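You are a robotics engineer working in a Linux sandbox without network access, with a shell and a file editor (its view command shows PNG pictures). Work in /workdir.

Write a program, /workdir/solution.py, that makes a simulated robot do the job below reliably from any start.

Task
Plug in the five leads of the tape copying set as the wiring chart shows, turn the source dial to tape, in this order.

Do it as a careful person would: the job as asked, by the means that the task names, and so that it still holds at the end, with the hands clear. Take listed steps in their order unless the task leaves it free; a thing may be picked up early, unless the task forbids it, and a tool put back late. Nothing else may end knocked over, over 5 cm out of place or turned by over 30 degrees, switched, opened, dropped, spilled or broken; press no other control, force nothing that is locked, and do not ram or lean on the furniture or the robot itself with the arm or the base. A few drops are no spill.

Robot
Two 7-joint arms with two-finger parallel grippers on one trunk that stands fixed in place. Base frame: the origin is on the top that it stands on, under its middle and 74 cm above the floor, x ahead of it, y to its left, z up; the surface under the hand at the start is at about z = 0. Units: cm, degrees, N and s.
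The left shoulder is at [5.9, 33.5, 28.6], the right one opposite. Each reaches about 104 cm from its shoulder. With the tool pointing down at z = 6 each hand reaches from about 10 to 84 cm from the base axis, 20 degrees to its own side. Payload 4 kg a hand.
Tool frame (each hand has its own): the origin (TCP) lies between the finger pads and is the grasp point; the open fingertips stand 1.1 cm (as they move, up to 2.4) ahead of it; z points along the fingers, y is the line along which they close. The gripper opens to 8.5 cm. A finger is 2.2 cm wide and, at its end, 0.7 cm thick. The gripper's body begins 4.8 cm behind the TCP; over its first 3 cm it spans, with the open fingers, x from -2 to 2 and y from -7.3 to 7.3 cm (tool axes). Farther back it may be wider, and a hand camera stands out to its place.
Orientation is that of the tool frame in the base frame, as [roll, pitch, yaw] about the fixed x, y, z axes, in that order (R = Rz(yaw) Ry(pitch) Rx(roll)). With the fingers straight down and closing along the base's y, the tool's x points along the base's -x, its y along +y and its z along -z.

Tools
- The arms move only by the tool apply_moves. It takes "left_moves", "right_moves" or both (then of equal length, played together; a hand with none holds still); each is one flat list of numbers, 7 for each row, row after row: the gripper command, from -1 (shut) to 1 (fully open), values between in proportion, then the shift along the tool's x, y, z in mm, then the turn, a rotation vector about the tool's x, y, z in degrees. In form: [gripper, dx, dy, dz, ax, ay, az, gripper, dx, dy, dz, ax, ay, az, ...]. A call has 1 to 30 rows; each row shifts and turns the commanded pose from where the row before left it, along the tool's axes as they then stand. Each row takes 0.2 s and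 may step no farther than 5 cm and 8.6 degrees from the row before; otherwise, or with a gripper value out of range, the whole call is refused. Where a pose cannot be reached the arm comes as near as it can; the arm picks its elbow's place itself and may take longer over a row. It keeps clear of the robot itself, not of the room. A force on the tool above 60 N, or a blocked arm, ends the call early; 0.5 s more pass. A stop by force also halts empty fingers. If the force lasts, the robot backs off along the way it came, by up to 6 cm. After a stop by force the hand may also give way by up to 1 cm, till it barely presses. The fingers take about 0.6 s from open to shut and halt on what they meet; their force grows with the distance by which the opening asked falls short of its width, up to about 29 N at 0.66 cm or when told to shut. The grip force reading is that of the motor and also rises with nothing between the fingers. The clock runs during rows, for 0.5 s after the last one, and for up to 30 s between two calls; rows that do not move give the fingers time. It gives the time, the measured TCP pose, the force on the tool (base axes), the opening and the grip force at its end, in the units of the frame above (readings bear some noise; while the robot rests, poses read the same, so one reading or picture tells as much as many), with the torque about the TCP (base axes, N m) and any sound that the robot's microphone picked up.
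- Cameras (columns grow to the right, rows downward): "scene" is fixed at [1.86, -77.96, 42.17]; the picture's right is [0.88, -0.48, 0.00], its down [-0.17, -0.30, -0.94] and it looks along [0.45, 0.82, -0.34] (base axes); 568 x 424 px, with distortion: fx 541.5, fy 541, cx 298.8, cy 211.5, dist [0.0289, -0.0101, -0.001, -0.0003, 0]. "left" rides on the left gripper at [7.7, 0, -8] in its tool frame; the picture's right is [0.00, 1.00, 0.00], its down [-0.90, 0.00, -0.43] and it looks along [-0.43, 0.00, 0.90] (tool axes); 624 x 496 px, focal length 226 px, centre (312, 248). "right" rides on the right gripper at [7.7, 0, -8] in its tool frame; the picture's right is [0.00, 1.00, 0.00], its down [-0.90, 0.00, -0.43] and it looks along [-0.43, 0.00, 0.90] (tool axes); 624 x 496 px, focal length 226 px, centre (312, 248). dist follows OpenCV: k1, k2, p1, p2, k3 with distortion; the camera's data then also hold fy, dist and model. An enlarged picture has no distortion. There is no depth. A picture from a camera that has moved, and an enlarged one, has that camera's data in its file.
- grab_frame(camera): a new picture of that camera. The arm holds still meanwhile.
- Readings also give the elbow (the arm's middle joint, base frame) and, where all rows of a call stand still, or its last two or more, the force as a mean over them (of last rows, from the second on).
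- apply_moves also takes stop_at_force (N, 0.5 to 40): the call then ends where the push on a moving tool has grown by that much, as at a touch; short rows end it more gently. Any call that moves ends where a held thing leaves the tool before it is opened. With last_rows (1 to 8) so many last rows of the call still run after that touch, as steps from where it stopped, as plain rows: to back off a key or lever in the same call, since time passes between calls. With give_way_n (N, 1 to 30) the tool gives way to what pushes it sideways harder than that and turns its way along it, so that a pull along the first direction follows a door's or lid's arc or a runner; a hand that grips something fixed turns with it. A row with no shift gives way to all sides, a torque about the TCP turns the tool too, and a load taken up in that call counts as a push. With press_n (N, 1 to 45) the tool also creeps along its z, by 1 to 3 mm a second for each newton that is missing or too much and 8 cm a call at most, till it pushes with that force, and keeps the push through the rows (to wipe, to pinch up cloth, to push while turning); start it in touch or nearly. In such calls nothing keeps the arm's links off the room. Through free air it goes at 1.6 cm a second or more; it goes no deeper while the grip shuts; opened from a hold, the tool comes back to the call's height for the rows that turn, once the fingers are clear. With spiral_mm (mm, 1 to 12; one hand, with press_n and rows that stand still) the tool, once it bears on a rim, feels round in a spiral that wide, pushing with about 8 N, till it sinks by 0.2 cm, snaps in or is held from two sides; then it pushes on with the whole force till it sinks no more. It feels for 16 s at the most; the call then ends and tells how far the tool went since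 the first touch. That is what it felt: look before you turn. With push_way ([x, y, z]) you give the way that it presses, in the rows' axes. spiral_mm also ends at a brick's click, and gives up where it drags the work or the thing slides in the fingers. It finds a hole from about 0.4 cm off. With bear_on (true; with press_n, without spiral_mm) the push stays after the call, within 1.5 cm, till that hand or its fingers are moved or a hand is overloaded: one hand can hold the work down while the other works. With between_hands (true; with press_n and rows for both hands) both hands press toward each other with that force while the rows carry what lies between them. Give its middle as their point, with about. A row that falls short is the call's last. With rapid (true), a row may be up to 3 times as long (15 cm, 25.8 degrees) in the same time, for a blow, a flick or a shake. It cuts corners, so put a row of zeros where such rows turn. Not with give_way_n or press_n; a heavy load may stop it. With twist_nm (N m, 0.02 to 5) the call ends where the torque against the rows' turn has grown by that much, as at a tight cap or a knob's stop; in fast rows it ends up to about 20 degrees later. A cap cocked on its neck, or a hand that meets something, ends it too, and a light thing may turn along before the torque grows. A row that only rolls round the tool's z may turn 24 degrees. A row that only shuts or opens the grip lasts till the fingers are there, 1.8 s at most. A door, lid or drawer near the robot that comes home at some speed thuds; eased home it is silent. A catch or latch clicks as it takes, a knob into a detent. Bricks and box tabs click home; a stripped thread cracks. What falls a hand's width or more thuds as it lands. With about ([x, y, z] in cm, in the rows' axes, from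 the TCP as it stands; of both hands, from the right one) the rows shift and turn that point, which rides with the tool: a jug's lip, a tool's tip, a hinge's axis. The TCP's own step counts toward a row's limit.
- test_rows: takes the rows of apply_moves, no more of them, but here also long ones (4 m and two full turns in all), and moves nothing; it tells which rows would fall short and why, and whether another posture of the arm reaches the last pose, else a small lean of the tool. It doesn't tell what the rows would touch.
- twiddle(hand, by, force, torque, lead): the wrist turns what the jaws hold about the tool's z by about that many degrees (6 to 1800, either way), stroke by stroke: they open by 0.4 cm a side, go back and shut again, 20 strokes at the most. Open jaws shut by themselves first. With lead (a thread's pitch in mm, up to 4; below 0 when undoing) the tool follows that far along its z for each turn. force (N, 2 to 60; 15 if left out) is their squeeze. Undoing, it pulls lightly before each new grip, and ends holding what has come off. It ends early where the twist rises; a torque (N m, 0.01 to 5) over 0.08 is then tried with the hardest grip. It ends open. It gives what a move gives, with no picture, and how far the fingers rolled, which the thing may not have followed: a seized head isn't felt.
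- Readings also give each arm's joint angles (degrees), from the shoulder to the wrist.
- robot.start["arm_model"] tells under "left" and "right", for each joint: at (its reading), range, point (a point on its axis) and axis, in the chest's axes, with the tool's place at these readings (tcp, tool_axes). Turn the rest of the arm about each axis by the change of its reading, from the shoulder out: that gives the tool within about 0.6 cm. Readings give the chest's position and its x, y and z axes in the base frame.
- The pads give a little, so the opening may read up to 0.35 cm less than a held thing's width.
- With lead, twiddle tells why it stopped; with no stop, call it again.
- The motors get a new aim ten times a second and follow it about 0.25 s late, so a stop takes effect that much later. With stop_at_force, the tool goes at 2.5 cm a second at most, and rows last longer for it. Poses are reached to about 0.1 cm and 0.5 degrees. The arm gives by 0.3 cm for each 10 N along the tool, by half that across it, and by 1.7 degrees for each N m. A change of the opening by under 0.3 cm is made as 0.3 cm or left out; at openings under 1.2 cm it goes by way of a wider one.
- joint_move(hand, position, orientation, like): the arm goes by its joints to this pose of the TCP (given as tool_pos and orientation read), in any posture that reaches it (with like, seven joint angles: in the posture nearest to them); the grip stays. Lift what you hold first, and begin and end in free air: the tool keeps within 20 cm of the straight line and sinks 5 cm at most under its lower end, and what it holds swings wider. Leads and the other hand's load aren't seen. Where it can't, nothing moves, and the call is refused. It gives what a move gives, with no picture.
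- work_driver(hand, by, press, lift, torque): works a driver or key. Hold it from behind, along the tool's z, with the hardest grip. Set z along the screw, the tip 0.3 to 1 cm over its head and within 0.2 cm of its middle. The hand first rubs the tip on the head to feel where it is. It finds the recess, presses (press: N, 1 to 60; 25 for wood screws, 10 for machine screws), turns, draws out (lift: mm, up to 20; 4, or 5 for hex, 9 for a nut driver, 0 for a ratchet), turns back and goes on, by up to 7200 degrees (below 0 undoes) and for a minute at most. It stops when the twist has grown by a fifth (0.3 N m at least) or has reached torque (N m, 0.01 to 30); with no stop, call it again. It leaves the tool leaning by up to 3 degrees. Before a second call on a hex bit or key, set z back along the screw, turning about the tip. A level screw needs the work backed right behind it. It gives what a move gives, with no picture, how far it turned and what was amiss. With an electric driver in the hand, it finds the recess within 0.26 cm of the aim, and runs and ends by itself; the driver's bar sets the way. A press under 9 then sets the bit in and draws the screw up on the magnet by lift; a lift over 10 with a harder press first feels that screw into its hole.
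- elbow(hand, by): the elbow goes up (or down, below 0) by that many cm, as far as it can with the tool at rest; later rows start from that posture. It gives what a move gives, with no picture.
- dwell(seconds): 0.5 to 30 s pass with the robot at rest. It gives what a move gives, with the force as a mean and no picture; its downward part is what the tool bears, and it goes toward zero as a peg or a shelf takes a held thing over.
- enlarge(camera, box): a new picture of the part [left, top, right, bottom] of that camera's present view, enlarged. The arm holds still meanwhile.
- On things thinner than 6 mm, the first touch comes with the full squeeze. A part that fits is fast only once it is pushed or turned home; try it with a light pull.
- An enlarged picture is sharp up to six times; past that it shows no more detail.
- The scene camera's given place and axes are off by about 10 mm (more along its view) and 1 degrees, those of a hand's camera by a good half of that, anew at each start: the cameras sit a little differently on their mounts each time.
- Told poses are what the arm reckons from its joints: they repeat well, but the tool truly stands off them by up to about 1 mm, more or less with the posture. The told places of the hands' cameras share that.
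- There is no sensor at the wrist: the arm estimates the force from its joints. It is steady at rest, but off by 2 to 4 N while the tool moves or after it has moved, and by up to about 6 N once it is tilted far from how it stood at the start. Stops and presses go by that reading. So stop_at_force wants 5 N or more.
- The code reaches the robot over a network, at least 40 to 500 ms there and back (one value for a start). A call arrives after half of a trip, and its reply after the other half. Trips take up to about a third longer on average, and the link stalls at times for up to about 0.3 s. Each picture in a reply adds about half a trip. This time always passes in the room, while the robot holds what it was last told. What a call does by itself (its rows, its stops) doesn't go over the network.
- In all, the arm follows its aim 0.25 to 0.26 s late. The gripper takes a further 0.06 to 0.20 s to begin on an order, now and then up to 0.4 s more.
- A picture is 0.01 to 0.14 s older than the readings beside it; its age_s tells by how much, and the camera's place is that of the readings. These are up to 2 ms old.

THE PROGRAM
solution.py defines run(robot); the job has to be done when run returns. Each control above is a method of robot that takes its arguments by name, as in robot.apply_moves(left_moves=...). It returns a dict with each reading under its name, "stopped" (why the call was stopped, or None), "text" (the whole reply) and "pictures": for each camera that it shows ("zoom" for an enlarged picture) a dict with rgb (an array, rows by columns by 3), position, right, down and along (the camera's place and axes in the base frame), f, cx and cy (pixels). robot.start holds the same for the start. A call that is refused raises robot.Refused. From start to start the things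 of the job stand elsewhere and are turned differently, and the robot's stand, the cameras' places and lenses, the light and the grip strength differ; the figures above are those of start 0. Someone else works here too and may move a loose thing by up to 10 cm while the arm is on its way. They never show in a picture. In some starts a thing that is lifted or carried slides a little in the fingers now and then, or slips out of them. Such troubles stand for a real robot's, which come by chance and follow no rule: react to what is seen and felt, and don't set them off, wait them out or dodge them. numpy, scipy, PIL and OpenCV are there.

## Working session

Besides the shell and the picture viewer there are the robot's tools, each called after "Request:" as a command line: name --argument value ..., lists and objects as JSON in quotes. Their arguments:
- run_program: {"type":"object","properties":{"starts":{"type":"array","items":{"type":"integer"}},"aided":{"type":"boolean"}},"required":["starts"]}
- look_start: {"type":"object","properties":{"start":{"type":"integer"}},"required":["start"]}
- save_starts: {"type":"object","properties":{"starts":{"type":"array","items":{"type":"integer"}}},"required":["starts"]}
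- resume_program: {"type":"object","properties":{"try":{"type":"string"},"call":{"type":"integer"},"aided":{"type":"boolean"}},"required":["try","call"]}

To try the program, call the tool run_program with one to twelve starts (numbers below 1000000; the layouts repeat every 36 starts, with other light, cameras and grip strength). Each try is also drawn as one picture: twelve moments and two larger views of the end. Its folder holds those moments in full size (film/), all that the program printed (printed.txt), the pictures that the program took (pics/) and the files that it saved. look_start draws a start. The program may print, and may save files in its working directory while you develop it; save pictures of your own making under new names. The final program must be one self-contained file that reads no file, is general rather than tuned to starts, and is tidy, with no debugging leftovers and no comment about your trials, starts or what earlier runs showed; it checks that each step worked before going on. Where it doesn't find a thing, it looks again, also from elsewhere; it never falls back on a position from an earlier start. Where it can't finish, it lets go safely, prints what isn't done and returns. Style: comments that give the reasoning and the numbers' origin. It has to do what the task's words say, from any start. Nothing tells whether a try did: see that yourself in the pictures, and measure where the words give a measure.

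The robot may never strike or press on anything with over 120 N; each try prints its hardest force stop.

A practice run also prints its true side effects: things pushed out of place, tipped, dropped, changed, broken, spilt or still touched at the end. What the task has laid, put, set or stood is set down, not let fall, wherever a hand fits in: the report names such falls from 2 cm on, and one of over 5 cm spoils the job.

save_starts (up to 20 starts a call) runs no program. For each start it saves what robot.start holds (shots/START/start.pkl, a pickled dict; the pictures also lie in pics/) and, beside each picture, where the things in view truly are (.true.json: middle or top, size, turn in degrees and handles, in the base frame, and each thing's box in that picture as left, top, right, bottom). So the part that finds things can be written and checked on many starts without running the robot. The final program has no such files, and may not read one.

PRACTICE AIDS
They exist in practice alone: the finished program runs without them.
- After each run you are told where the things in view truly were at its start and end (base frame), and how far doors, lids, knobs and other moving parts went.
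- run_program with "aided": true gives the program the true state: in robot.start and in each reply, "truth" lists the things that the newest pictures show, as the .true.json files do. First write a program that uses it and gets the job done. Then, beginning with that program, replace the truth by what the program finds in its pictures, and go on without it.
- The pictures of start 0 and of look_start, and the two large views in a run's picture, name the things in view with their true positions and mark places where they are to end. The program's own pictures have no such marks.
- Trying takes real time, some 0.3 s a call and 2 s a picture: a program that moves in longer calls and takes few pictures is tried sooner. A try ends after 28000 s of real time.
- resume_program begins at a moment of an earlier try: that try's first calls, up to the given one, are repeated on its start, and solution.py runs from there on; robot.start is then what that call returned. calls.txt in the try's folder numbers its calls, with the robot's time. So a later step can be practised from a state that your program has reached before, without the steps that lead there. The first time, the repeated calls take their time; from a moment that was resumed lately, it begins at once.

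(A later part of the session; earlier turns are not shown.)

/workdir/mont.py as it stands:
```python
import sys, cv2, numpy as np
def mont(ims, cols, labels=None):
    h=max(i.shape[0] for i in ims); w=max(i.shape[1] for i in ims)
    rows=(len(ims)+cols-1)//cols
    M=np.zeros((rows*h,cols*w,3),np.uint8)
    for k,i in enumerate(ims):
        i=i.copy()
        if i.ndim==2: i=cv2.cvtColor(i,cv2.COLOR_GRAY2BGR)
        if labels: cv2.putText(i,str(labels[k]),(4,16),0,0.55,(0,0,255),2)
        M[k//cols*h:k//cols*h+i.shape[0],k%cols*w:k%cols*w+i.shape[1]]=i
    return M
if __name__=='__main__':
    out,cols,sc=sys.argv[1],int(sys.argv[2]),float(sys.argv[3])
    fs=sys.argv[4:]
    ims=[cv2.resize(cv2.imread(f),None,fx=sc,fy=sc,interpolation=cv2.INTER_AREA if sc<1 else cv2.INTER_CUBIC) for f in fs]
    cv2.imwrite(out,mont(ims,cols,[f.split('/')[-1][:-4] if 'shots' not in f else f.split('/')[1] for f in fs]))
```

View /workdir/v/a.png

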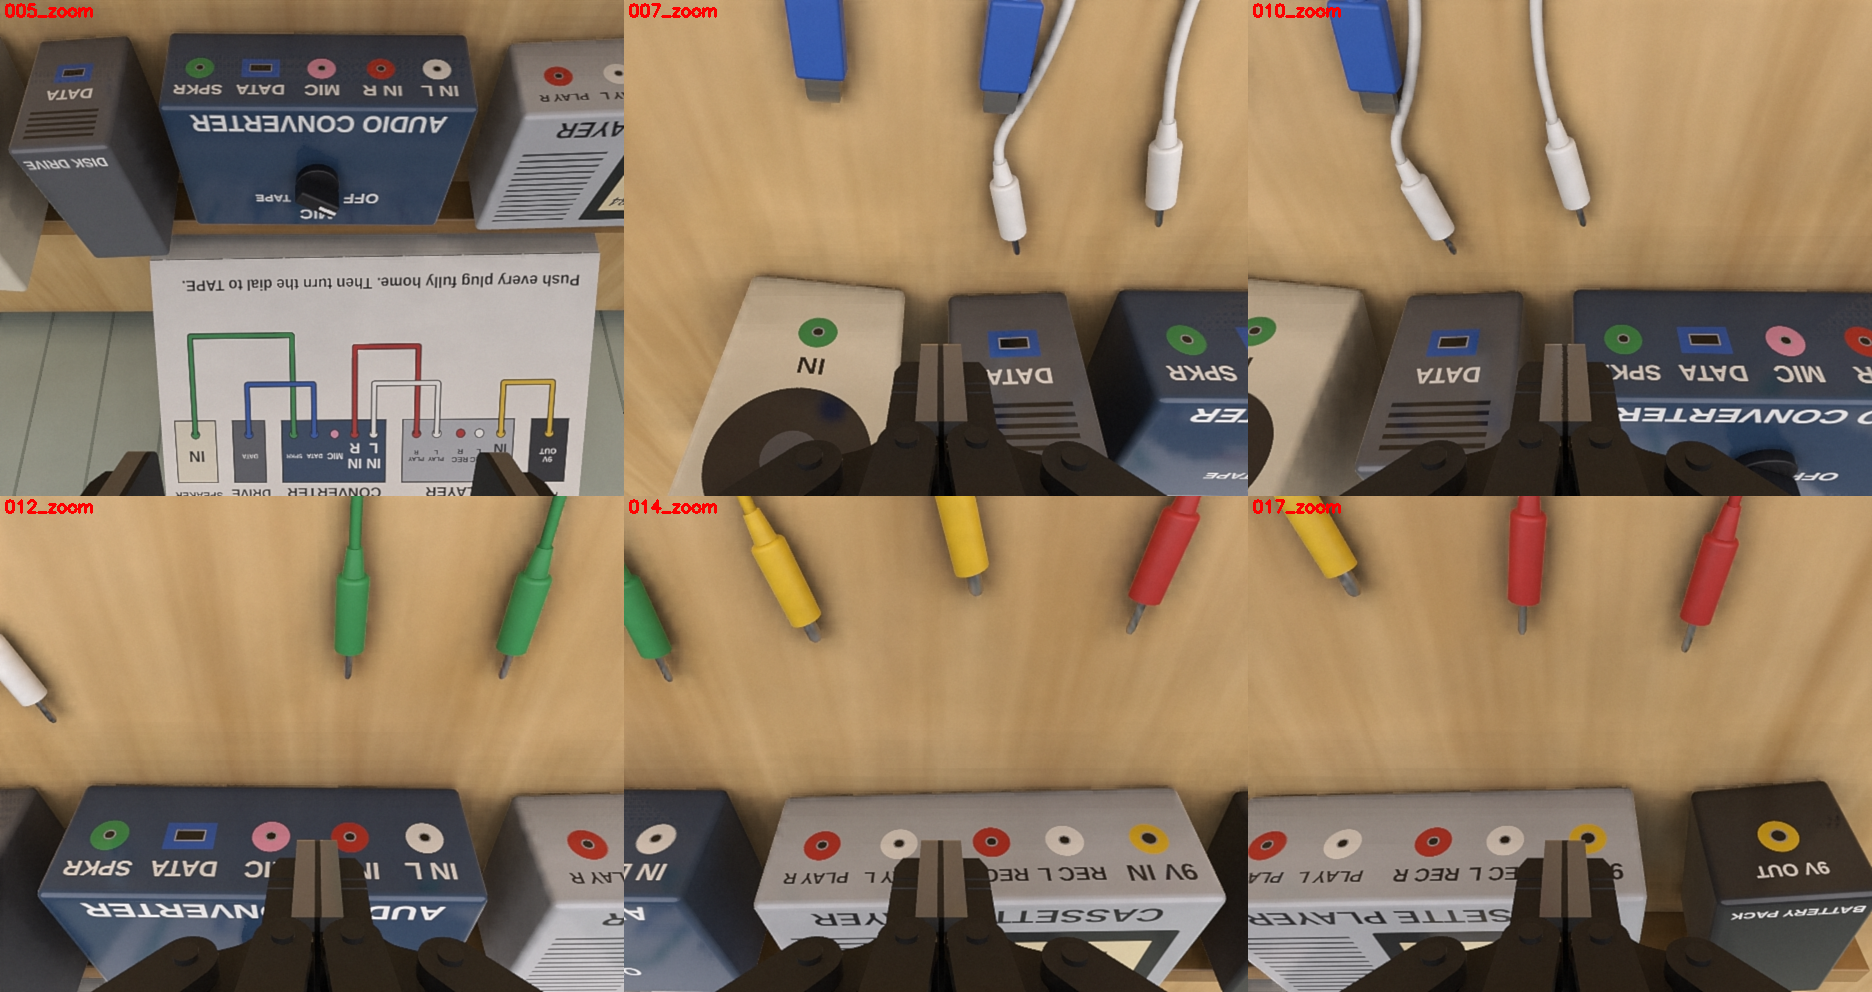

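```bash
cd /workdir; cat > t2.py <<'E'
import json, numpy as np
for s in range(36):
    T={}
    for c in ('scene','left','right'):
        for x in json.load(open(f'shots/{s}/pics/000_{c}.true.json'))['things']:
            T[(x['name'],tuple(x['centre']))]=x
    o=[]
    for col in ('red','yellow','green','white','blue'):
        for k,x in T.items():
            if x['name']==col+' plug': o.append(f"{col[0]}{x['centre'][0]:.0f},{x['centre'][1]:.0f},{x['yaw']+90:.0f}"+('' if x['centre'][2]<0.65 and x['tilt']==90 else f"[z{x['centre'][2]} t{x['tilt']}]"))
    print(s,' '.join(o),[x['pivot'][:2] for x in T.values() if 'dial' in x['name']], set(x['name'] for x in T.values() if x['name'].split()[1] not in('plug','lead','dial')) or '')
E
python3 t2.py; python3 mont.py v/a.png 4 0.75 $(ls runs/003_start0/pics/*zoom.png | tail -4)
```

```text
0 r34,28,-7 r34,22,-7 y32,15,16 y34,9,16 g36,3,0 g36,-3,0 w38,-17,15 w40,-23,15 b33,-24,-4 b32,-30,-4 [[50.8, -6.9]] 
1 r41,25,3 r41,19,3 y33,14,18 y35,8,18 g37,-6,1 g37,-12,1 w38,-22,13 w40,-28,15 b39,-33,-19[z0.5 t89] b35,-38,-19 [[51.3, -11.2]] 
2 r41,34,-3 r41,28,-3 y33,16,214[z0.6 t91] y33,7,150 g38,0,-1 g39,-7,-12 w43,-19,-9 w42,-26,-9 b27,-23,36 b31,-28,36 [[51.6, -6.4]] 
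3 r33,25,0 r33,19,-1 y39,21,-2 y39,15,-2 g36,10,12 g37,3,12 w33,-4,17 w35,-10,17 b29,-16,25 b32,-22,25 [[51.2, -1.6]] 
4 r33,29,-14 r32,22,-14 y30,9,-28 y27,3,-28 g29,-3,37 g33,-8,37 w34,-22,28 w37,-28,28 b30,-34,36 b34,-39,36 [[46.2, -12.8]] 
5 r31,18,8 r32,12,8 y36,6,10 y37,0,10 g37,-11,18 g38,-17,13 w37,-24,-17 w32,-30,-30 b35,-35,-22 b33,-41,-22 [[52.8, -18.1]] 
6 r29,17,-17 r27,11,-17 y40,4,-24 y38,-2,-24 g40,-10,-15 g39,-16,-15 w39,-22,-22 w36,-28,-22 b34,-34,-19 b32,-40,-19 [[51.7, -17.2]] 
7 r40,42,-7 r40,36,-7 y38,24,26 y41,18,22 g35,7,-18 g34,1,-13 w37,-7,13 w39,-13,13 b38,-20,3 b38,-26,3 [[52.6, -2.9]] 
8 r36,32,-22 r33,26,-22 y38,17,-36 y34,12,-36 g36,6,28 g38,1,20 w36,-6,-29[z0.6 t88] w31,-12,-39 b40,-25,-23 b38,-31,-23 [[52.9, -7.0]] 
9 r38,31,1 r38,25,1 y39,18,-12 y38,12,-12 g40,6,-4 g39,-0,-4 w40,-10,3 w40,-16,3 b32,-14,-7 b32,-20,-7 [[51.0, -7.0]] 
10 r38,30,-12 r37,24,-12 y32,18,16 y34,11,16 g41,2,-12 g39,-4,-12 w37,-9,21 w40,-15,21 b34,-27,16 b36,-33,16 [[52.2, -6.5]] 
11 r32,36,25 r34,30,23 y32,22,210 y32,15,167[z0.6 t92] g34,8,28 g37,3,28 w39,-9,2 w40,-15,2 b35,-22,3 b35,-29,3 [[52.6, -1.8]] 
12 r26,31,34 r30,25,34 y28,7,-23 y26,1,-23 g39,0,6 g40,-6,6 w39,-14,-10 w38,-20,-11 b40,-26,-27 b37,-32,-26 [[52.9, -7.0]] 
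13 r22,13,5[z0.6 t88] r22,6,3 y34,12,-26 y31,6,-26 g36,-11,-19 g34,-17,-19 w33,-22,-10 w32,-28,-10 b34,-32,-21 b32,-38,-21 [[47.9, -17.0]] 
14 r34,28,-29 r31,23,-29 y39,14,-11 y37,8,-8[z0.7 t88] g42,3,-26 g39,-3,-29 w37,-13,-31 w34,-19,-31 b41,-26,6 b42,-33,6 [[52.9, -7.0]] 
15 r30,29,29 r32,23,35 y27,18,26[z0.6 t88] y29,12,24 g28,4,34 g32,-1,34 w32,-11,21 w34,-17,23 b27,-23,-21[z0.6 t88] b24,-29,-18 [[46.8, -7.5]] 
16 r33,41,14 r35,35,14 y33,22,33 y37,17,32 g27,8,30 g32,1,14 w34,-11,-17 w32,-17,-17 b35,-26,-24 b32,-32,-24 [[47.2, -2.8]] 
17 r32,40,2 r32,34,2 y34,22,-28 y31,16,-28 g35,6,4 g36,0,4 w34,-5,18 w36,-11,18 b22,-16,1 b22,-22,1 [[46.6, -2.1]] 
18 r41,35,-15 r39,29,-15 y37,18,22 y40,12,22 g34,5,-5 g34,-2,-5 w35,-6,11 w36,-12,11 b37,-18,-6 b36,-24,-6 [[52.9, -2.0]] 
19 r33,33,-21 r31,27,-21 y36,15,-36 y31,9,-36[z0.6 t88] g43,13,-3 g42,6,-3 w39,-16,22 w40,-21,21 b32,-23,-22[z0.6 t89] b27,-28,-26[z0.7 t87] [[51.8, -8.0]] 
20 r39,33,6 r40,27,6 y38,21,23 y41,15,23 g34,6,17 g36,1,13 w37,-8,-22 w32,-13,-23 b35,-22,30 b38,-28,30 [[52.2, -1.8]] 
21 r40,43,-13 r38,37,-13 y34,24,25 y37,18,25 g33,10,30 g36,5,30 w36,-1,21 w39,-6,21 b37,-16,-35 b33,-21,-32 [[50.9, 2.7]] 
22 r38,46,-1 r38,39,-1 y33,26,30 y36,20,30 g39,10,-7 g38,3,-7 w36,-1,3 w36,-8,3 b37,-17,-4 b36,-24,-4 [[51.2, 3.0]] 
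23 r33,20,2 r33,13,2 y26,5,0 y26,-2,0 g34,-8,22 g37,-14,22 w35,-23,1 w35,-30,1 b33,-38,-24 b30,-44,-24 [[47.9, -17.0]] 
24 r38,31,36 r42,25,32 y39,16,13 y41,10,6 g35,-2,1 g35,-8,1 w39,-16,-15 w37,-22,-15 b38,-27,17 b40,-33,17 [[51.7, -6.6]] 
25 r37,32,8 r38,26,5 y40,17,-19 y37,12,-29 g39,0,-9 g38,-6,-9 w39,-10,3 w39,-17,3 b32,-22,-2 b31,-29,-2 [[51.1, -6.3]] 
26 r37,35,30 r40,29,30 y31,18,-28[z0.7 t88] y28,12,-30 g39,8,22 g40,2,16 w36,-4,-34[z0.7 t87] w32,-9,-34 b40,-17,-2 b39,-24,-2 [[51.0, -1.9]] 
27 r41,28,-11 r40,22,-11 y39,14,-4 y38,7,-4 g35,-6,20 g37,-12,21 w35,-18,-1 w35,-21,1[z0.6 t89] b37,-28,-28 b35,-34,-30 [[52.9, -12.0]] 
28 r37,29,21 r40,23,24 y36,12,-33[z0.6 t89] y32,7,-35 g37,2,-4 g36,-5,-4 w35,-12,2 w35,-18,2 b32,-23,12 b34,-30,12 [[52.9, -7.0]] 
29 r39,28,4 r39,22,-6 y31,14,-21 y28,8,-28 g40,2,-22 g38,-4,-22 w40,-9,-4 w39,-16,-4 b37,-25,26 b40,-31,26 [[52.3, -8.4]] 
30 r35,30,16 r37,24,16 y37,16,10 y38,10,10 g37,-5,-28 g34,-10,-28 w38,-17,16 w40,-24,16 b33,-26,33 b36,-32,33 [[52.1, -12.4]] 
31 r40,30,-18 r38,24,-18 y34,17,-8 y33,11,-8 g41,4,-17 g39,-2,-17 w38,-8,5 w38,-14,5 b35,-22,-13 b33,-28,-13 [[52.9, -7.0]] 
32 r20,23,23 r20,20,35 y31,12,-6 y31,6,-5 g29,-1,206[z0.6 t91] g30,-9,156 w32,-19,-9 w30,-25,-19 b33,-33,14 b34,-39,14 [[47.2, -11.4]] 
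33 r32,28,2 r32,22,2 y28,10,24 y31,4,24 g36,-1,13 g38,-7,13 w34,-15,16 w35,-21,16 b34,-28,16 b35,-34,16 [[50.6, -12.5]] 
34 r36,30,26 r38,24,26 y34,12,-18 y32,6,-18 g39,2,-33 g35,-3,-33 w38,-11,-10 w37,-17,-10 b31,-26,29 b34,-31,29 [[51.8, -6.7]] 
35 r28,21,-21 r26,15,-23[z0.6 t89] y38,14,-18 y36,8,-18 g33,1,28 g34,-4,29 w40,-12,1 w39,-18,-9 b35,-26,-36 b32,-31,-36 [[50.9, -7.0]] 
```

View /workdir/v/a.png

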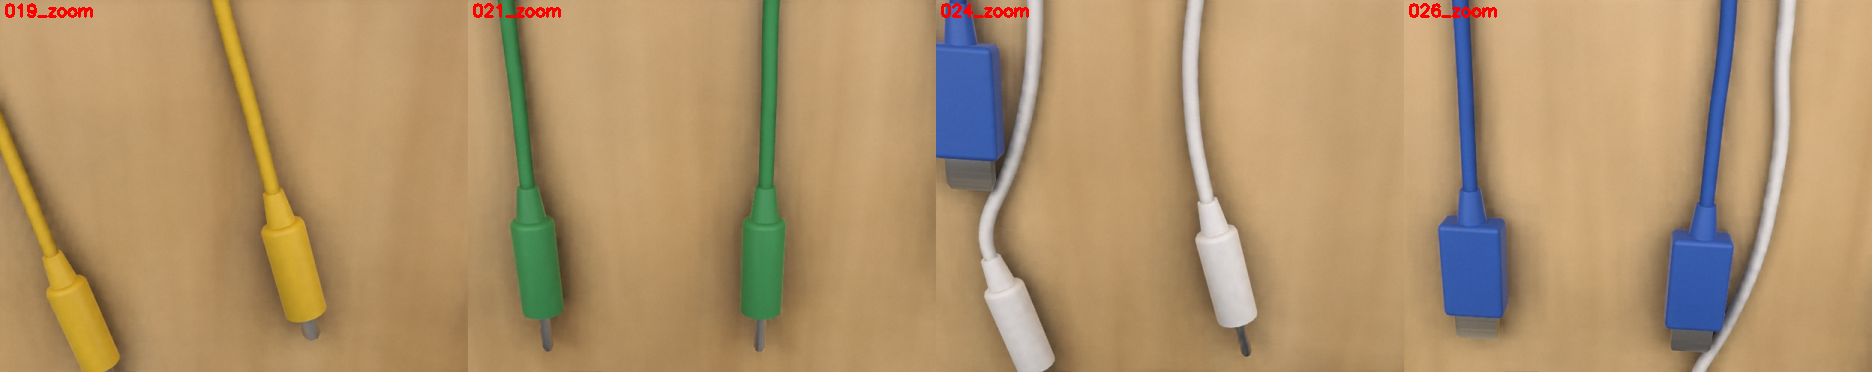

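View /workdir/runs/003_start0/film.png

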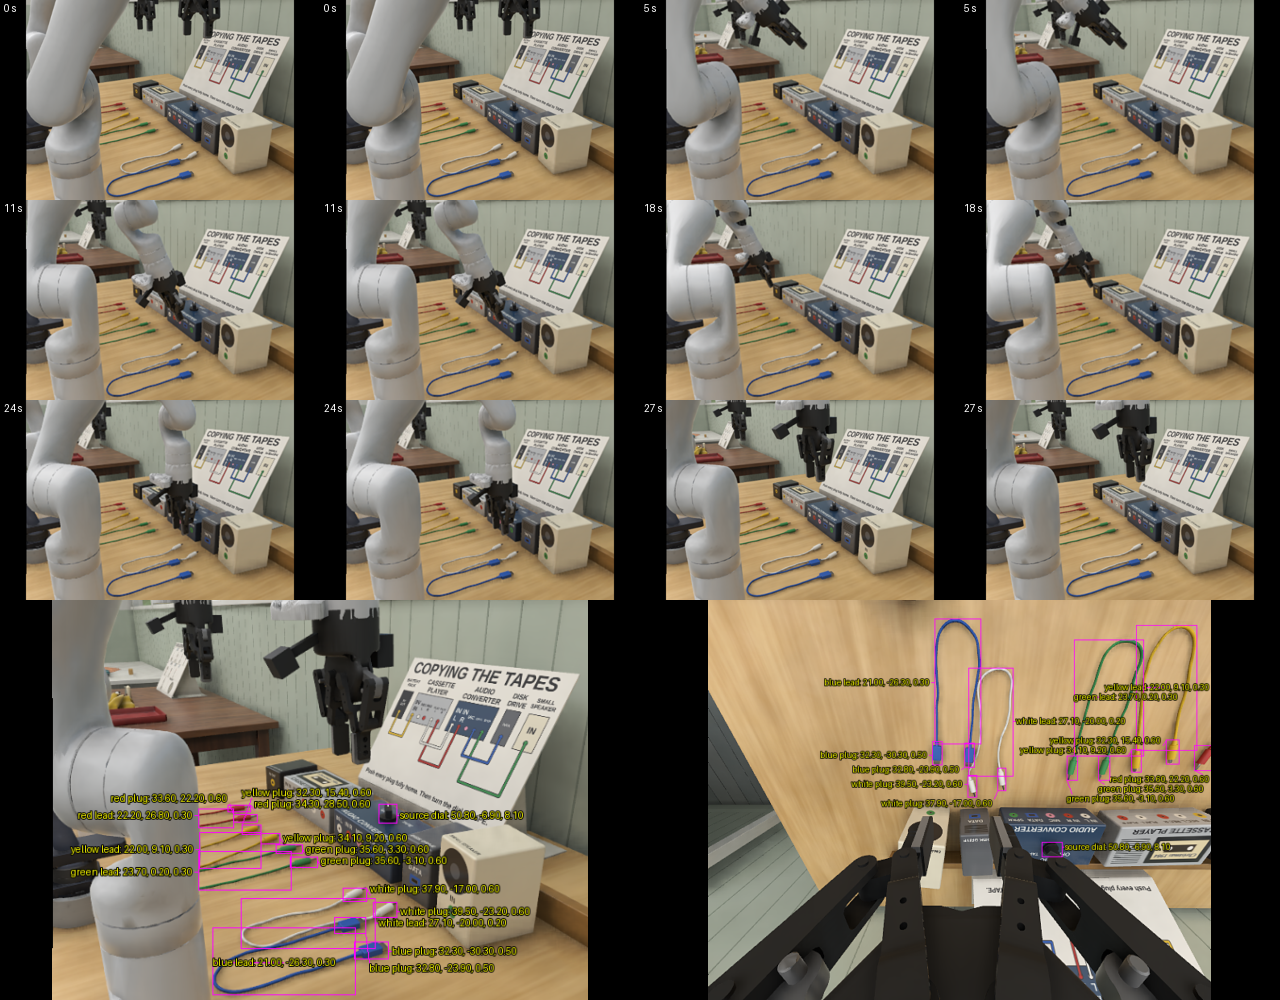

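```bash
cd /workdir; cat > explib.py <<'E'
import numpy as np, pickle, cv2, time
from scipy.spatial.transform import Rotation as Rot
def pose(r,h):
    return np.array(r[h+'_tool_pos'],float), Rot.from_euler('xyz',r[h+'_orientation'],degrees=True).as_matrix()
def ori(tilt=0,yaw=0,roll=0):
    D=np.diag([-1.,1,-1])
    return Rot.from_euler('z',yaw,degrees=True).as_matrix()@Rot.from_euler('x',roll,degrees=True).as_matrix()@Rot.from_euler('y',-tilt,degrees=True).as_matrix()@D
def extra(r):
    return [l for l in r['text'].split('\n') if not any(l.startswith(k) for k in ('time','left_','right_','chest','left joints','right joints'))]
class B:
    def __init__(s,robot):
        s.r=robot; s.last=robot.start; s.g={'left':1.,'right':1.}; s.log=[]
    def rows(s,h,p,R,step=4.5,n=None):
        p0,R0=pose(s.last,h)
        rv=Rot.from_matrix(R0.T@R).as_rotvec()
        n=n or max(1,int(np.ceil(max(np.linalg.norm(p-p0)/step,np.degrees(np.linalg.norm(rv))/8))))
        out=[];Rk=R0
        for k in range(n):
            out+=[s.g[h],*(Rk.T@(p-p0)/n*10),*np.degrees(rv/n)]
            Rk=Rk@Rot.from_rotvec(rv/n).as_matrix()
        return [float(x) for x in out]
    def show(s,h,tag=''):
        L=s.last
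        print(tag,h,L[h+'_tool_pos'],L[h+'_orientation'],'F',L[h+'_contact_force'],'gap',L[h+'_finger_gap'],L[h+'_grasp_force'],L['stopped'] or '',extra(L) or '')
    def go(s,h,p,R,g=None,step=4.5,n=None,quiet=False,**kw):
        p=np.array(p,float)
        if g is not None: s.g[h]=g
        s.last=s.r.apply_moves(**{h+'_moves':s.rows(h,p,R,step,n)},**kw)
        q,Q=pose(s.last,h)
        if not quiet or extra(s.last):
            print('go',h,np.round(p,2),'err',np.round(q-p,2),np.round(np.degrees(Rot.from_matrix(Q@R.T).as_rotvec()),1),'F',s.last[h+'_contact_force'],'gap',s.last[h+'_finger_gap'],'J',np.round(s.last[h+'_joint angles']).astype(int),s.last['stopped'] or '',extra(s.last) or '')
        return s.last
    def pic(s,name,h,box=None):
        r=s.r.grab_frame(camera=h) if box is None else s.r.enlarge(camera=h,box=box)
        p=r['pictures'][h if box is None else 'zoom']
        s.log.append(dict(name=name,hand=h,box=box,pic=p,read={k:v for k,v in s.last.items() if k not in('pictures',)},truth=r.get('truth')))
        return p
    def save(s):
        pickle.dump(s.log,open('log.pkl','wb'))
E
cat explib.py > solution.py; cat >> solution.py <<'E'
def run(robot):
    b=B(robot)
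    b.go('left',[28,56,32],ori(0,70))
    b.go('right',[28,-56,32],ori(0,-70))
    for h,sg in (('left',1),('right',-1)):
        b.go(h,[36,sg*10,28],ori(10))
        for (x,y,z,t,yw,ro) in ((36,10,26,10,0,0),(36,-2,26,10,0,0),(36,-14,26,10,0,0),(34,-14,20,30,35,0),(34,-8,20,25,10,-25),(34,10,20,30,-25,0),(34,6,20,25,0,25),(44,0,24,0,70,0),(46,0,26,-15,0,0),(34,0,16,45,0,0),(36,0,14,15,0,0)):
            b.go(h,[x,sg*y-5,z],ori(t,sg*yw,sg*ro))
            b.pic('cal',h)
        for g in (1,0,-0.7,-1):
            b.go(h,[30,-5,14],ori(15),g=g,n=4)
            b.pic('fing',h)
            b.pic('fingz',h,[162,170,462,410])
        b.go(h,[34,sg*10,30],ori(0),g=1)
        b.go(h,[28,sg*56,32],ori(0,sg*70))
    b.save()
E
```

```text
(no output)
```

Request:
run_program --starts '[0,14]'

```text
start 0: the program ran to its end; ended at 95 s after 76 calls; force stops 0; side effects: none; picture: runs/004_start0/film.png
truly, at the start (base frame, cm): red lead middle [22.2, 26.8, 0.3]; red plug middle [34.3, 28.5, 0.6], turned -97.0 degrees; red plug middle [33.6, 22.2, 0.6], turned -97.0 degrees; yellow lead middle [22.0, 9.1, 0.3]; yellow plug middle [32.3, 15.4, 0.6], turned -74.0 degrees; yellow plug middle [34.1, 9.2, 0.6], turned -74.0 degrees; green lead middle [23.7, 0.2, 0.3]; green plug middle [35.6, 3.3, 0.6], turned -90.0 degrees; green plug middle [35.6, -3.1, 0.6], turned -90.0 degrees; white lead middle [27.1, -20.0, 0.2]; white plug middle [37.9, -17.0, 0.6], turned -75.0 degrees; white plug middle [39.5, -23.2, 0.6], turned -75.0 degrees; blue lead middle [21.0, -26.3, 0.3]; blue plug middle [32.8, -23.9, 0.5], turned -94.0 degrees; blue plug middle [32.3, -30.3, 0.5], turned -94.0 degrees; source dial middle [50.8, -6.9, 8.1], turned to 0.0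 degrees (shut 0.0, open 120.0)
truly, at the end (base frame, cm): red lead middle [22.2, 26.8, 0.3]; red plug middle [34.3, 28.5, 0.6], turned -97.0 degrees; red plug middle [33.6, 22.2, 0.6], turned -97.0 degrees; yellow lead middle [22.0, 9.1, 0.3]; yellow plug middle [32.3, 15.4, 0.6], turned -74.0 degrees; yellow plug middle [34.1, 9.2, 0.6], turned -74.0 degrees; green lead middle [23.7, 0.2, 0.3]; green plug middle [35.6, 3.3, 0.6], turned -90.0 degrees; green plug middle [35.6, -3.1, 0.6], turned -90.0 degrees; white lead middle [27.1, -20.0, 0.2]; white plug middle [37.9, -17.0, 0.6], turned -75.0 degrees; white plug middle [39.5, -23.2, 0.6], turned -75.0 degrees; blue lead middle [21.0, -26.3, 0.3]; blue plug middle [32.8, -23.9, 0.5], turned -94.0 degrees; blue plug middle [32.3, -30.3, 0.5], turned -94.0 degrees; source dial middle [50.8, -6.9, 8.1], turned to 0.0 degrees (shut 0.0, open 120.0)
truly, parts that move: source dial turns from 0 (shut) to 120 (open) degrees: 0 at the start, 0 to 0 on the way, 0 at the end
.34] [0.2 0.2 0.2] F [-0.9, -0.8, -1.1] gap 8.52 J [-46   2   1 102   0  76 156]  
go right [ 36. -10.  28.] err [0.   0.01 0.2 ] [ 0.2  0.1 -0.1] F [-1.5, -2.3, -1.1] gap 8.52 J [ -89  -12 -118  104   -7   61  152]  
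go right [ 36. -15.  26.] err [ 0.05 -0.06 -0.05] [-0.  -0.3 -0.1] F [-0.1, -0.8, -0.8] gap 8.52 J [ -90   -9 -115  112   -4   55  156]  
go right [36. -3. 26.] err [-0.14 -0.14  0.12] [ 0.2  0.2 -0.1] F [-0.3, -1.1, -1.6] gap 8.52 J [ -90  -22 -122   99  -14   61  151]  
go right [36.  9. 26.] err [ 0.03  0.01 -0.18] [-0.4  0.1  0.1] F [-1.0, -2.9, -1.3] gap 8.52 J [ -93  -35 -128   80  -21   70  144]  
go right [34.  9. 20.] err [0.05 0.09 0.04] [0.2 0.1 0.2] F [-1.0, -0.9, -1.4] gap 8.52 J [ -79  -50 -120   80  -12   69   96]  
go right [34.  3. 20.] err [-0.09 -0.05  0.04] [ 0.  -0.1 -0.2] F [1.7, -1.6, -1.0] gap 8.52 J [ -74  -21 -121  126  -29   11  136]  
go right [ 34. -15.  20.] err [-0.02  0.09 -0.1 ] [ 0.1 -0.2  0.2] F [0.7, 0.3, -2.1] gap 8.52 J [-25  -4 -59 142   6  11 165]  
go right [ 34. -11.  20.] err [ 0.02 -0.02 -0.01] [-0.2 -0.1 -0.3] F [-1.1, -1.4, -1.3] gap 8.52 J [ -72  -35 -114  113    4   50  136]  
go right [44. -5. 24.] err [ 0.08 -0.06  0.08] [0.2 0.1 0.1] F [-0.2, -2.9, -1.1] gap 8.52 J [-109  -38 -115   85  -35   79  107]  
go right [46. -5. 26.] err [ 0.01  0.03 -0.05] [-0.1 -0.   0. ] F [-1.6, -1.8, 0.4] gap 8.52 J [-132  -41 -138   65  -29   98  170]  
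go right [34. -5. 16.] err [0.   0.01 0.04] [-0.1 -0.3  0.1] F [0.8, -0.6, -1.3] gap 8.52 J [ -56  -45 -106  133  -18    8  132]  
go right [36. -5. 14.] err [-0.06  0.09  0.  ] [-0.2  0.2 -0.3] F [-1.7, -2.4, -0.9] gap 8.52 J [ -97  -28 -133  117  -18   33  153]  
go right [30. -5. 14.] err [-0.05 -0.09 -0.01] [ 0.4 -0.1 -0.2] F [1.6, -0.6, -0.8] gap 8.52 J [ -84  -25 -128  124  -16   31  144]  
go right [30. -5. 14.] err [ 0.02  0.   -0.04] [-0.1  0.2  0.3] F [0.9, -1.7, -1.5] gap 4.28 J [ -85  -25 -129  123  -16   32  145]  
go right [30. -5. 14.] err [ 0.03 -0.01  0.08] [-0.1  0.2  0.3] F [0.9, -1.2, -2.5] gap 1.27 J [ -85  -25 -128  123  -16   32  144]  
go right [30. -5. 14.] err [ 0.   -0.03 -0.03] [ 0.3 -0.  -0.3] F [-0.1, -0.1, -1.1] gap 0.0 J [ -84  -25 -128  123  -16   31  144]  
go right [ 34. -10.  30.] err [-0.06  0.06  0.1 ] [ 0.  -0.3  0.1] F [-0.2, -0.4, -2.2] gap 8.52 J [ -98  -14 -122   97  -12   75  158]  
go right [ 28. -56.  32.] err [-0.03  0.03  0.06] [-0.1  0.3 -0.1] F [-0.2, -1.1, -1.3] gap 8.52 J [-114   25  -94  101   25   82  125]

start 14: the program ran to its end; ended at 81 s after 76 calls; force stops 0; side effects: none; picture: runs/004_start14/film.png
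truly, at the start (base frame, cm): red lead middle [21.9, 31.3, 0.3]; red plug middle [33.8, 28.3, 0.6], turned -119.0 degrees; red plug middle [30.7, 22.7, 0.6], turned -119.0 degrees; yellow lead middle [26.7, 13.3, 0.3]; yellow plug middle [38.9, 14.1, 0.6], turned -101.0 degrees; yellow plug middle [37.2, 7.8, 0.7], turned -98.0 degrees; green lead middle [29.7, 5.4, 0.3]; green plug middle [41.6, 2.8, 0.6], turned -116.0 degrees; green plug middle [38.8, -3.0, 0.6], turned -119.0 degrees; white lead middle [25.1, -9.7, 0.3]; white plug middle [36.9, -13.2, 0.6], turned -121.0 degrees; white plug middle [33.6, -18.7, 0.6], turned -121.0 degrees; blue lead middle [30.2, -30.9, 0.3]; blue plug middle [41.4, -26.5, 0.5], turned -84.0 degrees; blue plug middle [42.1, -32.8, 0.5], turned -84.0 degrees; source dial middle [52.9, -7.0, 8.1], turned to 0.0 degrees (shut 0.0, open 120.0)
truly, at the end (base frame, cm): red lead middle [21.9, 31.3, 0.3]; red plug middle [33.8, 28.3, 0.6], turned -119.0 degrees; red plug middle [30.7, 22.7, 0.6], turned -119.0 degrees; yellow lead middle [26.7, 13.3, 0.3]; yellow plug middle [38.9, 14.1, 0.6], turned -101.0 degrees; yellow plug middle [37.2, 7.8, 0.7], turned -98.0 degrees; green lead middle [29.7, 5.4, 0.3]; green plug middle [41.6, 2.8, 0.6], turned -116.0 degrees; green plug middle [38.8, -3.0, 0.6], turned -119.0 degrees; white lead middle [25.1, -9.7, 0.3]; white plug middle [36.9, -13.2, 0.6], turned -121.0 degrees; white plug middle [33.6, -18.7, 0.6], turned -121.0 degrees; blue lead middle [30.2, -30.9, 0.3]; blue plug middle [41.4, -26.5, 0.5], turned -84.0 degrees; blue plug middle [42.1, -32.8, 0.5], turned -84.0 degrees; source dial middle [52.9, -7.0, 8.1], turned to 0.0 degrees (shut 0.0, open 120.0)
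truly, parts that move: source dial turns from 0 (shut) to 120 (open) degrees: 0 at the start, 0 to 0 on the way, 0 at the end
05] [-0.3 -0.4  0.3] F [2.7, 1.4, -0.8] gap 8.48 J [  9  11 -36  98   6  73 133]  
go left [28. 56. 32.] err [ 0.14 -0.11  0.18] [ 0.   0.3 -0.4] F [2.3, 1.2, -2.1] gap 8.48 J [-33   2  13 102   0  76 157]  
go right [ 36. -10.  28.] err [ 0.07 -0.15  0.07] [ 0.3  0.2 -0.2] F [1.1, 0.5, -1.1] gap 8.52 J [ -8  13 -60 105  21  64 120]  
go right [ 36. -15.  26.] err [-0.07  0.2  -0.02] [-0.3 -0.   0.1] F [0.2, -0.4, -1.2] gap 8.52 J [-17   9 -60 112  18  57 129]  
go right [36. -3. 26.] err [-0.05 -0.07  0.09] [ 0.2 -0.1  0. ] F [-0.5, -0.3, -1.1] gap 8.52 J [ 10  22 -56  99  30  66 105]  
go right [36.  9. 26.] err [ 0.    0.01 -0.12] [-0.2 -0.1  0.1] F [1.4, -0.1, -0.9] gap 8.52 J [ 31  35 -49  80  37  76  96]  
go right [34.  9. 20.] err [0.01 0.03 0.05] [ 0.1 -0.2 -0.2] F [-0.3, 1.6, -0.7] gap 8.52 J [ 56  41 -31  80  46  83  48]  
go right [34.  3. 20.] err [-0.02 -0.09  0.02] [0.1 0.3 0.1] F [1.7, -0.6, -0.6] gap 8.52 J [ 30  18 -41 126  75  31  34]  
go right [ 34. -15.  20.] err [-0.03  0.01  0.01] [ 0.1 -0.1  0.4] F [1.6, 0.4, -1.7] gap 8.52 J [ -53   13 -100  141   64   24  105]  
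go right [ 34. -11.  20.] err [ 0.14  0.01 -0.02] [ 0.   0.1 -0.4] F [-1.3, 3.4, -1.7] gap 8.52 J [ 30  30 -51 113  53  79  79]  
go right [44. -5. 24.] err [ 0.03  0.04 -0.04] [0.  0.2 0. ] F [0.7, 0.0, -1.6] gap 8.52 J [ 10  32 -43  85  22  72  55]  
go right [46. -5. 26.] err [-0.08  0.01 -0.03] [ 0.  -0.   0.3] F [0.8, -0.4, -0.8] gap 8.52 J [  4  48 -61  65  28  96 123]  
go right [34. -5. 16.] err [0.   0.03 0.07] [-0.1 -0.3 -0.4] F [0.9, 0.8, -2.5] gap 8.52 J [ 56  27 -28 133  82  58  29]  
go right [36. -5. 14.] err [ 0.08  0.07 -0.05] [0.3 0.  0.2] F [-0.6, 0.8, -0.5] gap 8.52 J [ 13  32 -54 117  55  49  80]  
go right [30. -5. 14.] err [-0.08 -0.07  0.01] [-0.4 -0.2  0.2] F [1.2, 0.4, -1.5] gap 8.52 J [ 20  28 -55 123  53  49  71]  
go right [30. -5. 14.] err [ 0.04  0.   -0.01] [-0.   0.2  0.1] F [-0.1, 1.1, -1.1] gap 4.28 J [ 19  28 -55 123  53  48  71]  
go right [30. -5. 14.] err [ 0.03  0.   -0.02] [ 0.   0.2 -0.4] F [-0.7, 1.7, -0.8] gap 1.28 J [ 19  28 -55 123  53  48  71]  
go right [30. -5. 14.] err [-0.06  0.03 -0.06] [ 0.2 -0.2  0.1] F [-1.1, 0.7, -0.2] gap 0.0 J [ 20  28 -55 123  54  48  70]  
go right [ 34. -10.  30.] err [ 0.01 -0.01  0.06] [0.4 0.  0.2] F [-1.1, -0.1, -2.1] gap 8.48 J [-17  28 -83  97  28  80 110]  
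go right [ 28. -56.  32.] err [0.05 0.13 0.38] [-0.6  0.1 -0.2] F [0.7, 0.3, -0.8] gap 8.48 J [-105   43 -111  101   41   96  103]
```

```bash
cd /workdir; cat > t3.py <<'E'
import pickle, numpy as np, cv2, sys
from explib import pose, Rot
from scipy.optimize import least_squares
np.set_printoptions(precision=3,suppress=True,linewidth=160)
def camR(p): 
    M=np.stack([p['right'],p['down'],p['along']],1); u,_,v=np.linalg.svd(M); return u@v
for run in sys.argv[1:]:
  L=pickle.load(open(run+'/log.pkl','rb'))
  for h in ('left','right'):
    V=[l for l in L if l['hand']==h and l['name']=='cal']
    rel=[]
    for l in V:
        p,R=pose(l['read'],h); c=l['pic']
        rel.append(np.r_[R.T@(c['position']-p),np.degrees(Rot.from_matrix(R.T@camR(c)@np.array([[0,1,0],[-.9031,0,-.4294],[-.4294,0,.9031]])).as_rotvec())])
    rel=np.array(rel); print(run,h,'rel mean',rel.mean(0),'sd',rel.std(0))
    sift=cv2.SIFT_create(1500,contrastThreshold=0.03)
    F=[]
    for l in V:
        g=cv2.cvtColor(l['pic']['rgb'],cv2.COLOR_RGB2GRAY)
        k,d=sift.detectAndCompute(g,None); F.append((np.array([x.pt for x in k])+0.25,d))
    M=[]
    for i in range(len(V)):
        for j in range(i):
            m=cv2.BFMatcher().knnMatch(F[i][1],F[j][1],k=2)
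            for a,b in m:
                if a.distance<0.7*b.distance and np.linalg.norm(F[i][0][a.queryIdx]-F[j][0][a.trainIdx])>4: M.append((i,j,*F[i][0][a.queryIdx],*F[j][0][a.trainIdx]))
    M=np.array(M); I=M[:,0].astype(int); J=M[:,1].astype(int)
    for mode in ('cam','tool'):
        if mode=='cam':
            C=np.array([l['pic']['position'] for l in V]); Rs=np.array([camR(l['pic']) for l in V])
        else:
            Rm=np.array([[0,1,0],[-.9031,0,-.4294],[-.4294,0,.9031]]).T
            C=np.array([pose(l['read'],h)[0]+pose(l['read'],h)[1]@[7.7,0,-8.07] for l in V]); Rs=np.array([pose(l['read'],h)[1]@Rm for l in V])
        def res(x):
            R=Rs@Rot.from_rotvec(np.radians(x[3:6])).as_matrix(); c=C+Rs@x[:3]; f=226.3*(1+x[6]/100)
            def ray(K,uv):
                d=np.c_[(uv-[312+x[7],248+x[8]])/f,np.ones(len(uv))]; d=np.einsum('nij,nj->ni',R[K],d); return d/np.linalg.norm(d,axis=1)[:,None]
            a=ray(I,M[:,2:4]); b=ray(J,M[:,4:6]); t=c[J]-c[I]
            return f*np.einsum('ni,ni->n',np.cross(t,a),b)/np.sqrt((np.cross(t,a)**2).sum(1)+(np.cross(t,b)**2).sum(1))
        for free in (6,9):
            x=np.zeros(9)
            for sc in (3,1,0.4):
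                x[:free]=least_squares(lambda y:res(np.r_[y,np.zeros(9-free)]),x[:free],loss='cauchy',f_scale=sc).x
            r=res(x); print(' ',mode,len(M),x,'med',np.median(abs(r)).round(3))
E
python3 t3.py runs/004_start0 runs/004_start14
```

```text
runs/004_start0 left rel mean [ 7.716  0.016 -8.097 -0.009 -0.005 -0.018] sd [0.042 0.045 0.019 0.075 0.047 0.067]
  cam 3927 [ 0.213  0.313  0.118 -0.061 -0.173  0.278  0.     0.     0.   ] med 0.504
  cam 3927 [ 0.205  0.307  0.117 -0.015 -0.179  0.277 -0.009 -0.079 -0.25 ] med 0.5
  tool 3927 [ 0.321  0.272  0.225 -0.114 -0.319  0.283  0.     0.     0.   ] med 0.566
  tool 3927 [ 0.344  0.259  0.364  0.077 -0.326  0.283 -0.57   0.197 -0.904] med 0.57
runs/004_start0 right rel mean [ 7.687  0.029 -8.032 -0.014  0.033 -0.004] sd [0.037 0.022 0.034 0.096 0.074 0.048]
  cam 3418 [-0.004  0.6   -1.199  0.534 -0.533  0.179  0.     0.     0.   ] med 1.89
  cam 3418 [  -2.006   -6.213   15.702   27.835    0.345   -0.064 -100.     -11.227  -59.09 ] med 0.0
  tool 3418 [-0.109  0.627 -1.191  0.505 -0.5    0.073  0.     0.     0.   ] med 1.892
  tool 3418 [  -0.672   -2.711   15.799   29.331    0.685    0.927 -100.      -7.527  -43.404] med 0.0
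runs/004_start14 left rel mean [ 7.612  0.027 -8.079  0.045 -0.002  0.019] sd [0.044 0.043 0.036 0.056 0.041 0.06 ]
  cam 3539 [ 0.71   0.064  0.064 -0.354  0.296  0.335  0.     0.     0.   ] med 0.318
  cam 3539 [ 0.729  0.044  0.055 -0.284  0.314  0.336  0.008  0.211 -0.432] med 0.316
  tool 3539 [ 0.755  0.066  0.108 -0.298  0.153  0.295  0.     0.     0.   ] med 0.312
  tool 3539 [ 0.776  0.065  0.116 -0.298  0.178  0.294 -0.023  0.263  0.004] med 0.313
runs/004_start14 right rel mean [ 7.654 -0.045 -8.025  0.057 -0.015 -0.02 ] sd [0.028 0.016 0.019 0.03  0.054 0.044]
  cam 3807 [ 0.383 -0.428 -0.239  0.165  0.077  0.047  0.     0.     0.   ] med 1.604
  cam 3807 [ 0.381 -0.429 -0.132  0.248  0.065  0.046 -0.446 -0.058 -0.318] med 1.565
  tool 3807 [ 0.37  -0.409 -0.143  0.15   0.125  0.117  0.     0.     0.   ] med 1.597
  tool 3807 [ 0.373 -0.388  0.011  0.197  0.117  0.112 -0.604  0.017  0.024] med 1.588/workdir/t3.py:37: RuntimeWarning: divide by zero encountered in divide
  d=np.c_[(uv-[312+x[7],248+x[8]])/f,np.ones(len(uv))]; d=np.einsum('nij,nj->ni',R[K],d); return d/np.linalg.norm(d,axis=1)[:,None]
```

```bash
cd /workdir; cat > t4.py <<'E'
import pickle, numpy as np, cv2, sys
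from explib import pose, Rot
from scipy.optimize import least_squares
np.set_printoptions(precision=2,suppress=True,linewidth=160)
def camR(p): 
    M=np.stack([p['right'],p['down'],p['along']],1); u,_,v=np.linalg.svd(M); return u@v
for run in sys.argv[1:]:
  L=pickle.load(open(run+'/log.pkl','rb'))
  for h in ('left','right'):
    V=[l for l in L if l['hand']==h and l['name']=='cal']
    print(run,h,V[0]['pic'].keys(),[l['pic']['age_s'] for l in V])
    sift=cv2.SIFT_create(1500,contrastThreshold=0.03)
    F=[]
    for l in V:
        g=cv2.cvtColor(l['pic']['rgb'],cv2.COLOR_RGB2GRAY)
        k,d=sift.detectAndCompute(g,None); F.append((np.array([x.pt for x in k])+0.25,d))
    M=[]
    for i in range(len(V)):
        for j in range(i):
            m=cv2.BFMatcher().knnMatch(F[i][1],F[j][1],k=2)
            for a,b in m:
                if a.distance<0.7*b.distance and np.linalg.norm(F[i][0][a.queryIdx]-F[j][0][a.trainIdx])>4: M.append((i,j,*F[i][0][a.queryIdx],*F[j][0][a.trainIdx]))
    M=np.array(M); I=M[:,0].astype(int); J=M[:,1].astype(int)
    C=np.array([l['pic']['position'] for l in V]); Rs=np.array([camR(l['pic']) for l in V])
    n=len(V)
    def res(x,prior=False):
        e=x[8:].reshape(n,6)
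        R=Rot.from_rotvec(np.radians(e[:,3:])).as_matrix()@Rs@Rot.from_rotvec(np.radians(x[3:6])).as_matrix(); c=C+Rs@x[:3]+e[:,:3]; f=226.3*(1+x[6]/100)
        def ray(K,uv):
            d=(uv-[312,248])/f; d=d*(1+x[7]/100*(d**2).sum(1))[:,None]
            d=np.c_[d,np.ones(len(uv))]; d=np.einsum('nij,nj->ni',R[K],d); return d/np.linalg.norm(d,axis=1)[:,None]
        a=ray(I,M[:,2:4]); b=ray(J,M[:,4:6]); t=c[J]-c[I]
        r=226*np.einsum('ni,ni->n',np.cross(t,a),b)/np.sqrt((np.cross(t,a)**2).sum(1)+(np.cross(t,b)**2).sum(1))
        if not prior: return r
        return np.r_[np.sign(r)*sc*np.sqrt(np.log1p((r/sc)**2)),(e/[.07,.07,.07,.1,.1,.1]).ravel()*0.5,x[:8]/0.6*0.3]
    x=np.zeros(8+6*n)
    for sc in (3,1,0.4): x=least_squares(res,x,args=(True,),max_nfev=20).x
    print(x[:8],np.median(abs(res(x)))); print(x[8:].reshape(n,6).T)
E
python3 t4.py runs/004_start0 runs/004_start14
```

```text
runs/004_start0 left dict_keys(['position', 'right', 'down', 'along', 'f', 'cx', 'cy', 'age_s', 'rgb']) [0.041, 0.037, 0.041, 0.051, 0.033, 0.043, 0.024, 0.024, 0.055, 0.027, 0.023]
[ 0.17  0.32 -0.08 -0.11 -0.13  0.26  0.76 -0.17] 0.4743863304234081
[[-0.02 -0.03  0.01 -0.02  0.    0.01  0.02  0.   -0.01 -0.    0.03]
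 [-0.02  0.   -0.   -0.02  0.    0.03 -0.02 -0.01  0.02  0.01  0.  ]
 [-0.    0.01  0.01  0.01  0.04 -0.01 -0.01 -0.06 -0.02  0.01  0.  ]
 [-0.04 -0.    0.04  0.02 -0.01  0.01 -0.   -0.03 -0.03  0.03  0.03]
 [ 0.03  0.01 -0.    0.01  0.01 -0.02 -0.05 -0.01  0.01 -0.03  0.02]
 [-0.01  0.    0.04  0.03 -0.   -0.06 -0.03  0.02  0.03 -0.03  0.03]]
runs/004_start0 right dict_keys(['position', 'right', 'down', 'along', 'f', 'cx', 'cy', 'age_s', 'rgb']) [0.038, 0.022, 0.031, 0.047, 0.04, 0.031, 0.039, 0.027, 0.019, 0.023, 0.02]
[-0.01  0.65 -1.47  0.56 -0.54  0.07  1.   -0.26] 1.7845410374664117
[[ 0.04 -0.03 -0.04  0.   -0.02 -0.01  0.    0.02 -0.01  0.01  0.04]
 [ 0.   -0.    0.    0.02 -0.02 -0.01  0.01  0.   -0.    0.02 -0.02]
 [ 0.04 -0.01 -0.03  0.01 -0.02 -0.02  0.03 -0.01 -0.02  0.02  0.01]
 [ 0.06 -0.03 -0.08 -0.02 -0.02  0.04  0.02  0.02  0.02  0.    0.01]
 [ 0.07 -0.03 -0.03 -0.05 -0.02 -0.07  0.   -0.    0.01  0.    0.11]
 [ 0.04 -0.01 -0.02 -0.06 -0.04  0.07 -0.04  0.    0.01  0.    0.02]]
runs/004_start14 left dict_keys(['position', 'right', 'down', 'along', 'f', 'cx', 'cy', 'age_s', 'rgb']) [0.018, 0.037, 0.046, 0.017, 0.015, 0.046, 0.03, 0.023, 0.04, 0.027, 0.027]
[ 0.71  0.05 -0.16 -0.38  0.22  0.18  0.74 -0.2 ] 0.27083827847802855
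[[-0.01 -0.02  0.03 -0.   -0.01 -0.01 -0.01 -0.01  0.    0.03  0.01]
 [-0.02  0.01  0.01 -0.03 -0.01  0.02 -0.02  0.01  0.01  0.03 -0.01]
 [-0.03 -0.01  0.03 -0.03  0.02  0.01  0.   -0.02  0.    0.02 -0.  ]
 [ 0.01 -0.    0.08 -0.01  0.01 -0.02 -0.02 -0.02 -0.01 -0.03  0.01]
 [ 0.02 -0.05 -0.01 -0.07  0.01 -0.02  0.03  0.02  0.02  0.01  0.05]
 [-0.03 -0.03  0.03  0.01  0.02 -0.08 -0.    0.05 -0.01  0.04 -0.02]]
runs/004_start14 right dict_keys(['position', 'right', 'down', 'along', 'f', 'cx', 'cy', 'age_s', 'rgb']) [0.033, 0.029, 0.045, 0.016, 0.017, 0.036, 0.046, 0.031, 0.015, 0.029, 0.016]
[ 0.36 -0.41 -0.27  0.13  0.12  0.02  0.24 -0.19] 1.582504440667951
[[-0.   -0.01  0.   -0.01  0.01 -0.    0.01  0.01  0.01 -0.02  0.01]
 [ 0.01  0.01 -0.01 -0.01  0.01 -0.03 -0.02  0.02  0.01  0.03 -0.02]
 [ 0.    0.    0.   -0.02  0.01  0.04  0.   -0.05 -0.02  0.01  0.02]
 [ 0.03 -0.02 -0.05 -0.   -0.05  0.03  0.02  0.08  0.01  0.   -0.  ]
 [-0.03 -0.05  0.03  0.01  0.01  0.01 -0.01 -0.03  0.01  0.01 -0.03]
 [-0.01 -0.02 -0.02  0.01 -0.05  0.08 -0.02  0.03 -0.   -0.05  0.04]]
```

```bash
cd /workdir; cat > t5.py <<'E'
import pickle, numpy as np, cv2, sys
from explib import pose, Rot
from mont import mont
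np.set_printoptions(precision=2,suppress=True,linewidth=160)
def camR(p): 
    M=np.stack([p['right'],p['down'],p['along']],1); u,_,v=np.linalg.svd(M); return u@v
X={('0','left'):[ 0.213,0.313,0.118,-0.061,-0.173,0.278],('0','right'):[-0.004,0.6,-1.199,0.534,-0.533,0.179],('14','left'):[0.71,0.064,0.064,-0.354,0.296,0.335],('14','right'):[0.383,-0.428,-0.239,0.165,0.077,0.047]}
ims=[]
for (s,h),x in X.items():
    L=pickle.load(open(f'runs/004_start{s}/log.pkl','rb'))
    V=[l for l in L if l['hand']==h and l['name']=='fingz']
    for l in V[2:3]:
        c=l['pic']; R=camR(c); C=c['position']+R@x[:3]; R=R@Rot.from_rotvec(np.radians(x[3:])).as_matrix()
        p,Q=pose(l['read'],h); g=l['read'][h+'_finger_gap']
        im=np.clip((c['rgb'][...,::-1]/255.)**0.6*255,0,255).astype(np.uint8).copy()
        for sy in (-1,1):
          for P in ([1.1,sy*g/2,2.4],[1.1,sy*(g/2+.7),2.4],[1.1,sy*g/2,-1.35],[1.1,sy*(g/2+.7),-1.35],[-1.1,sy*g/2,2.4]):
            d=R.T@(p+Q@P-C); uv=d[:2]/d[2]*c['f']+[c['cx'],c['cy']]
            cv2.circle(im,tuple(np.round(uv-.5).astype(int)),2,(0,0,255),-1)
        ims.append(cv2.resize(im[60:360,160:460],None,fx=1.5,fy=1.5))
cv2.imwrite('v/a.png',mont(ims,4))
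E
python3 t5.py
```

```text
(no output)
```

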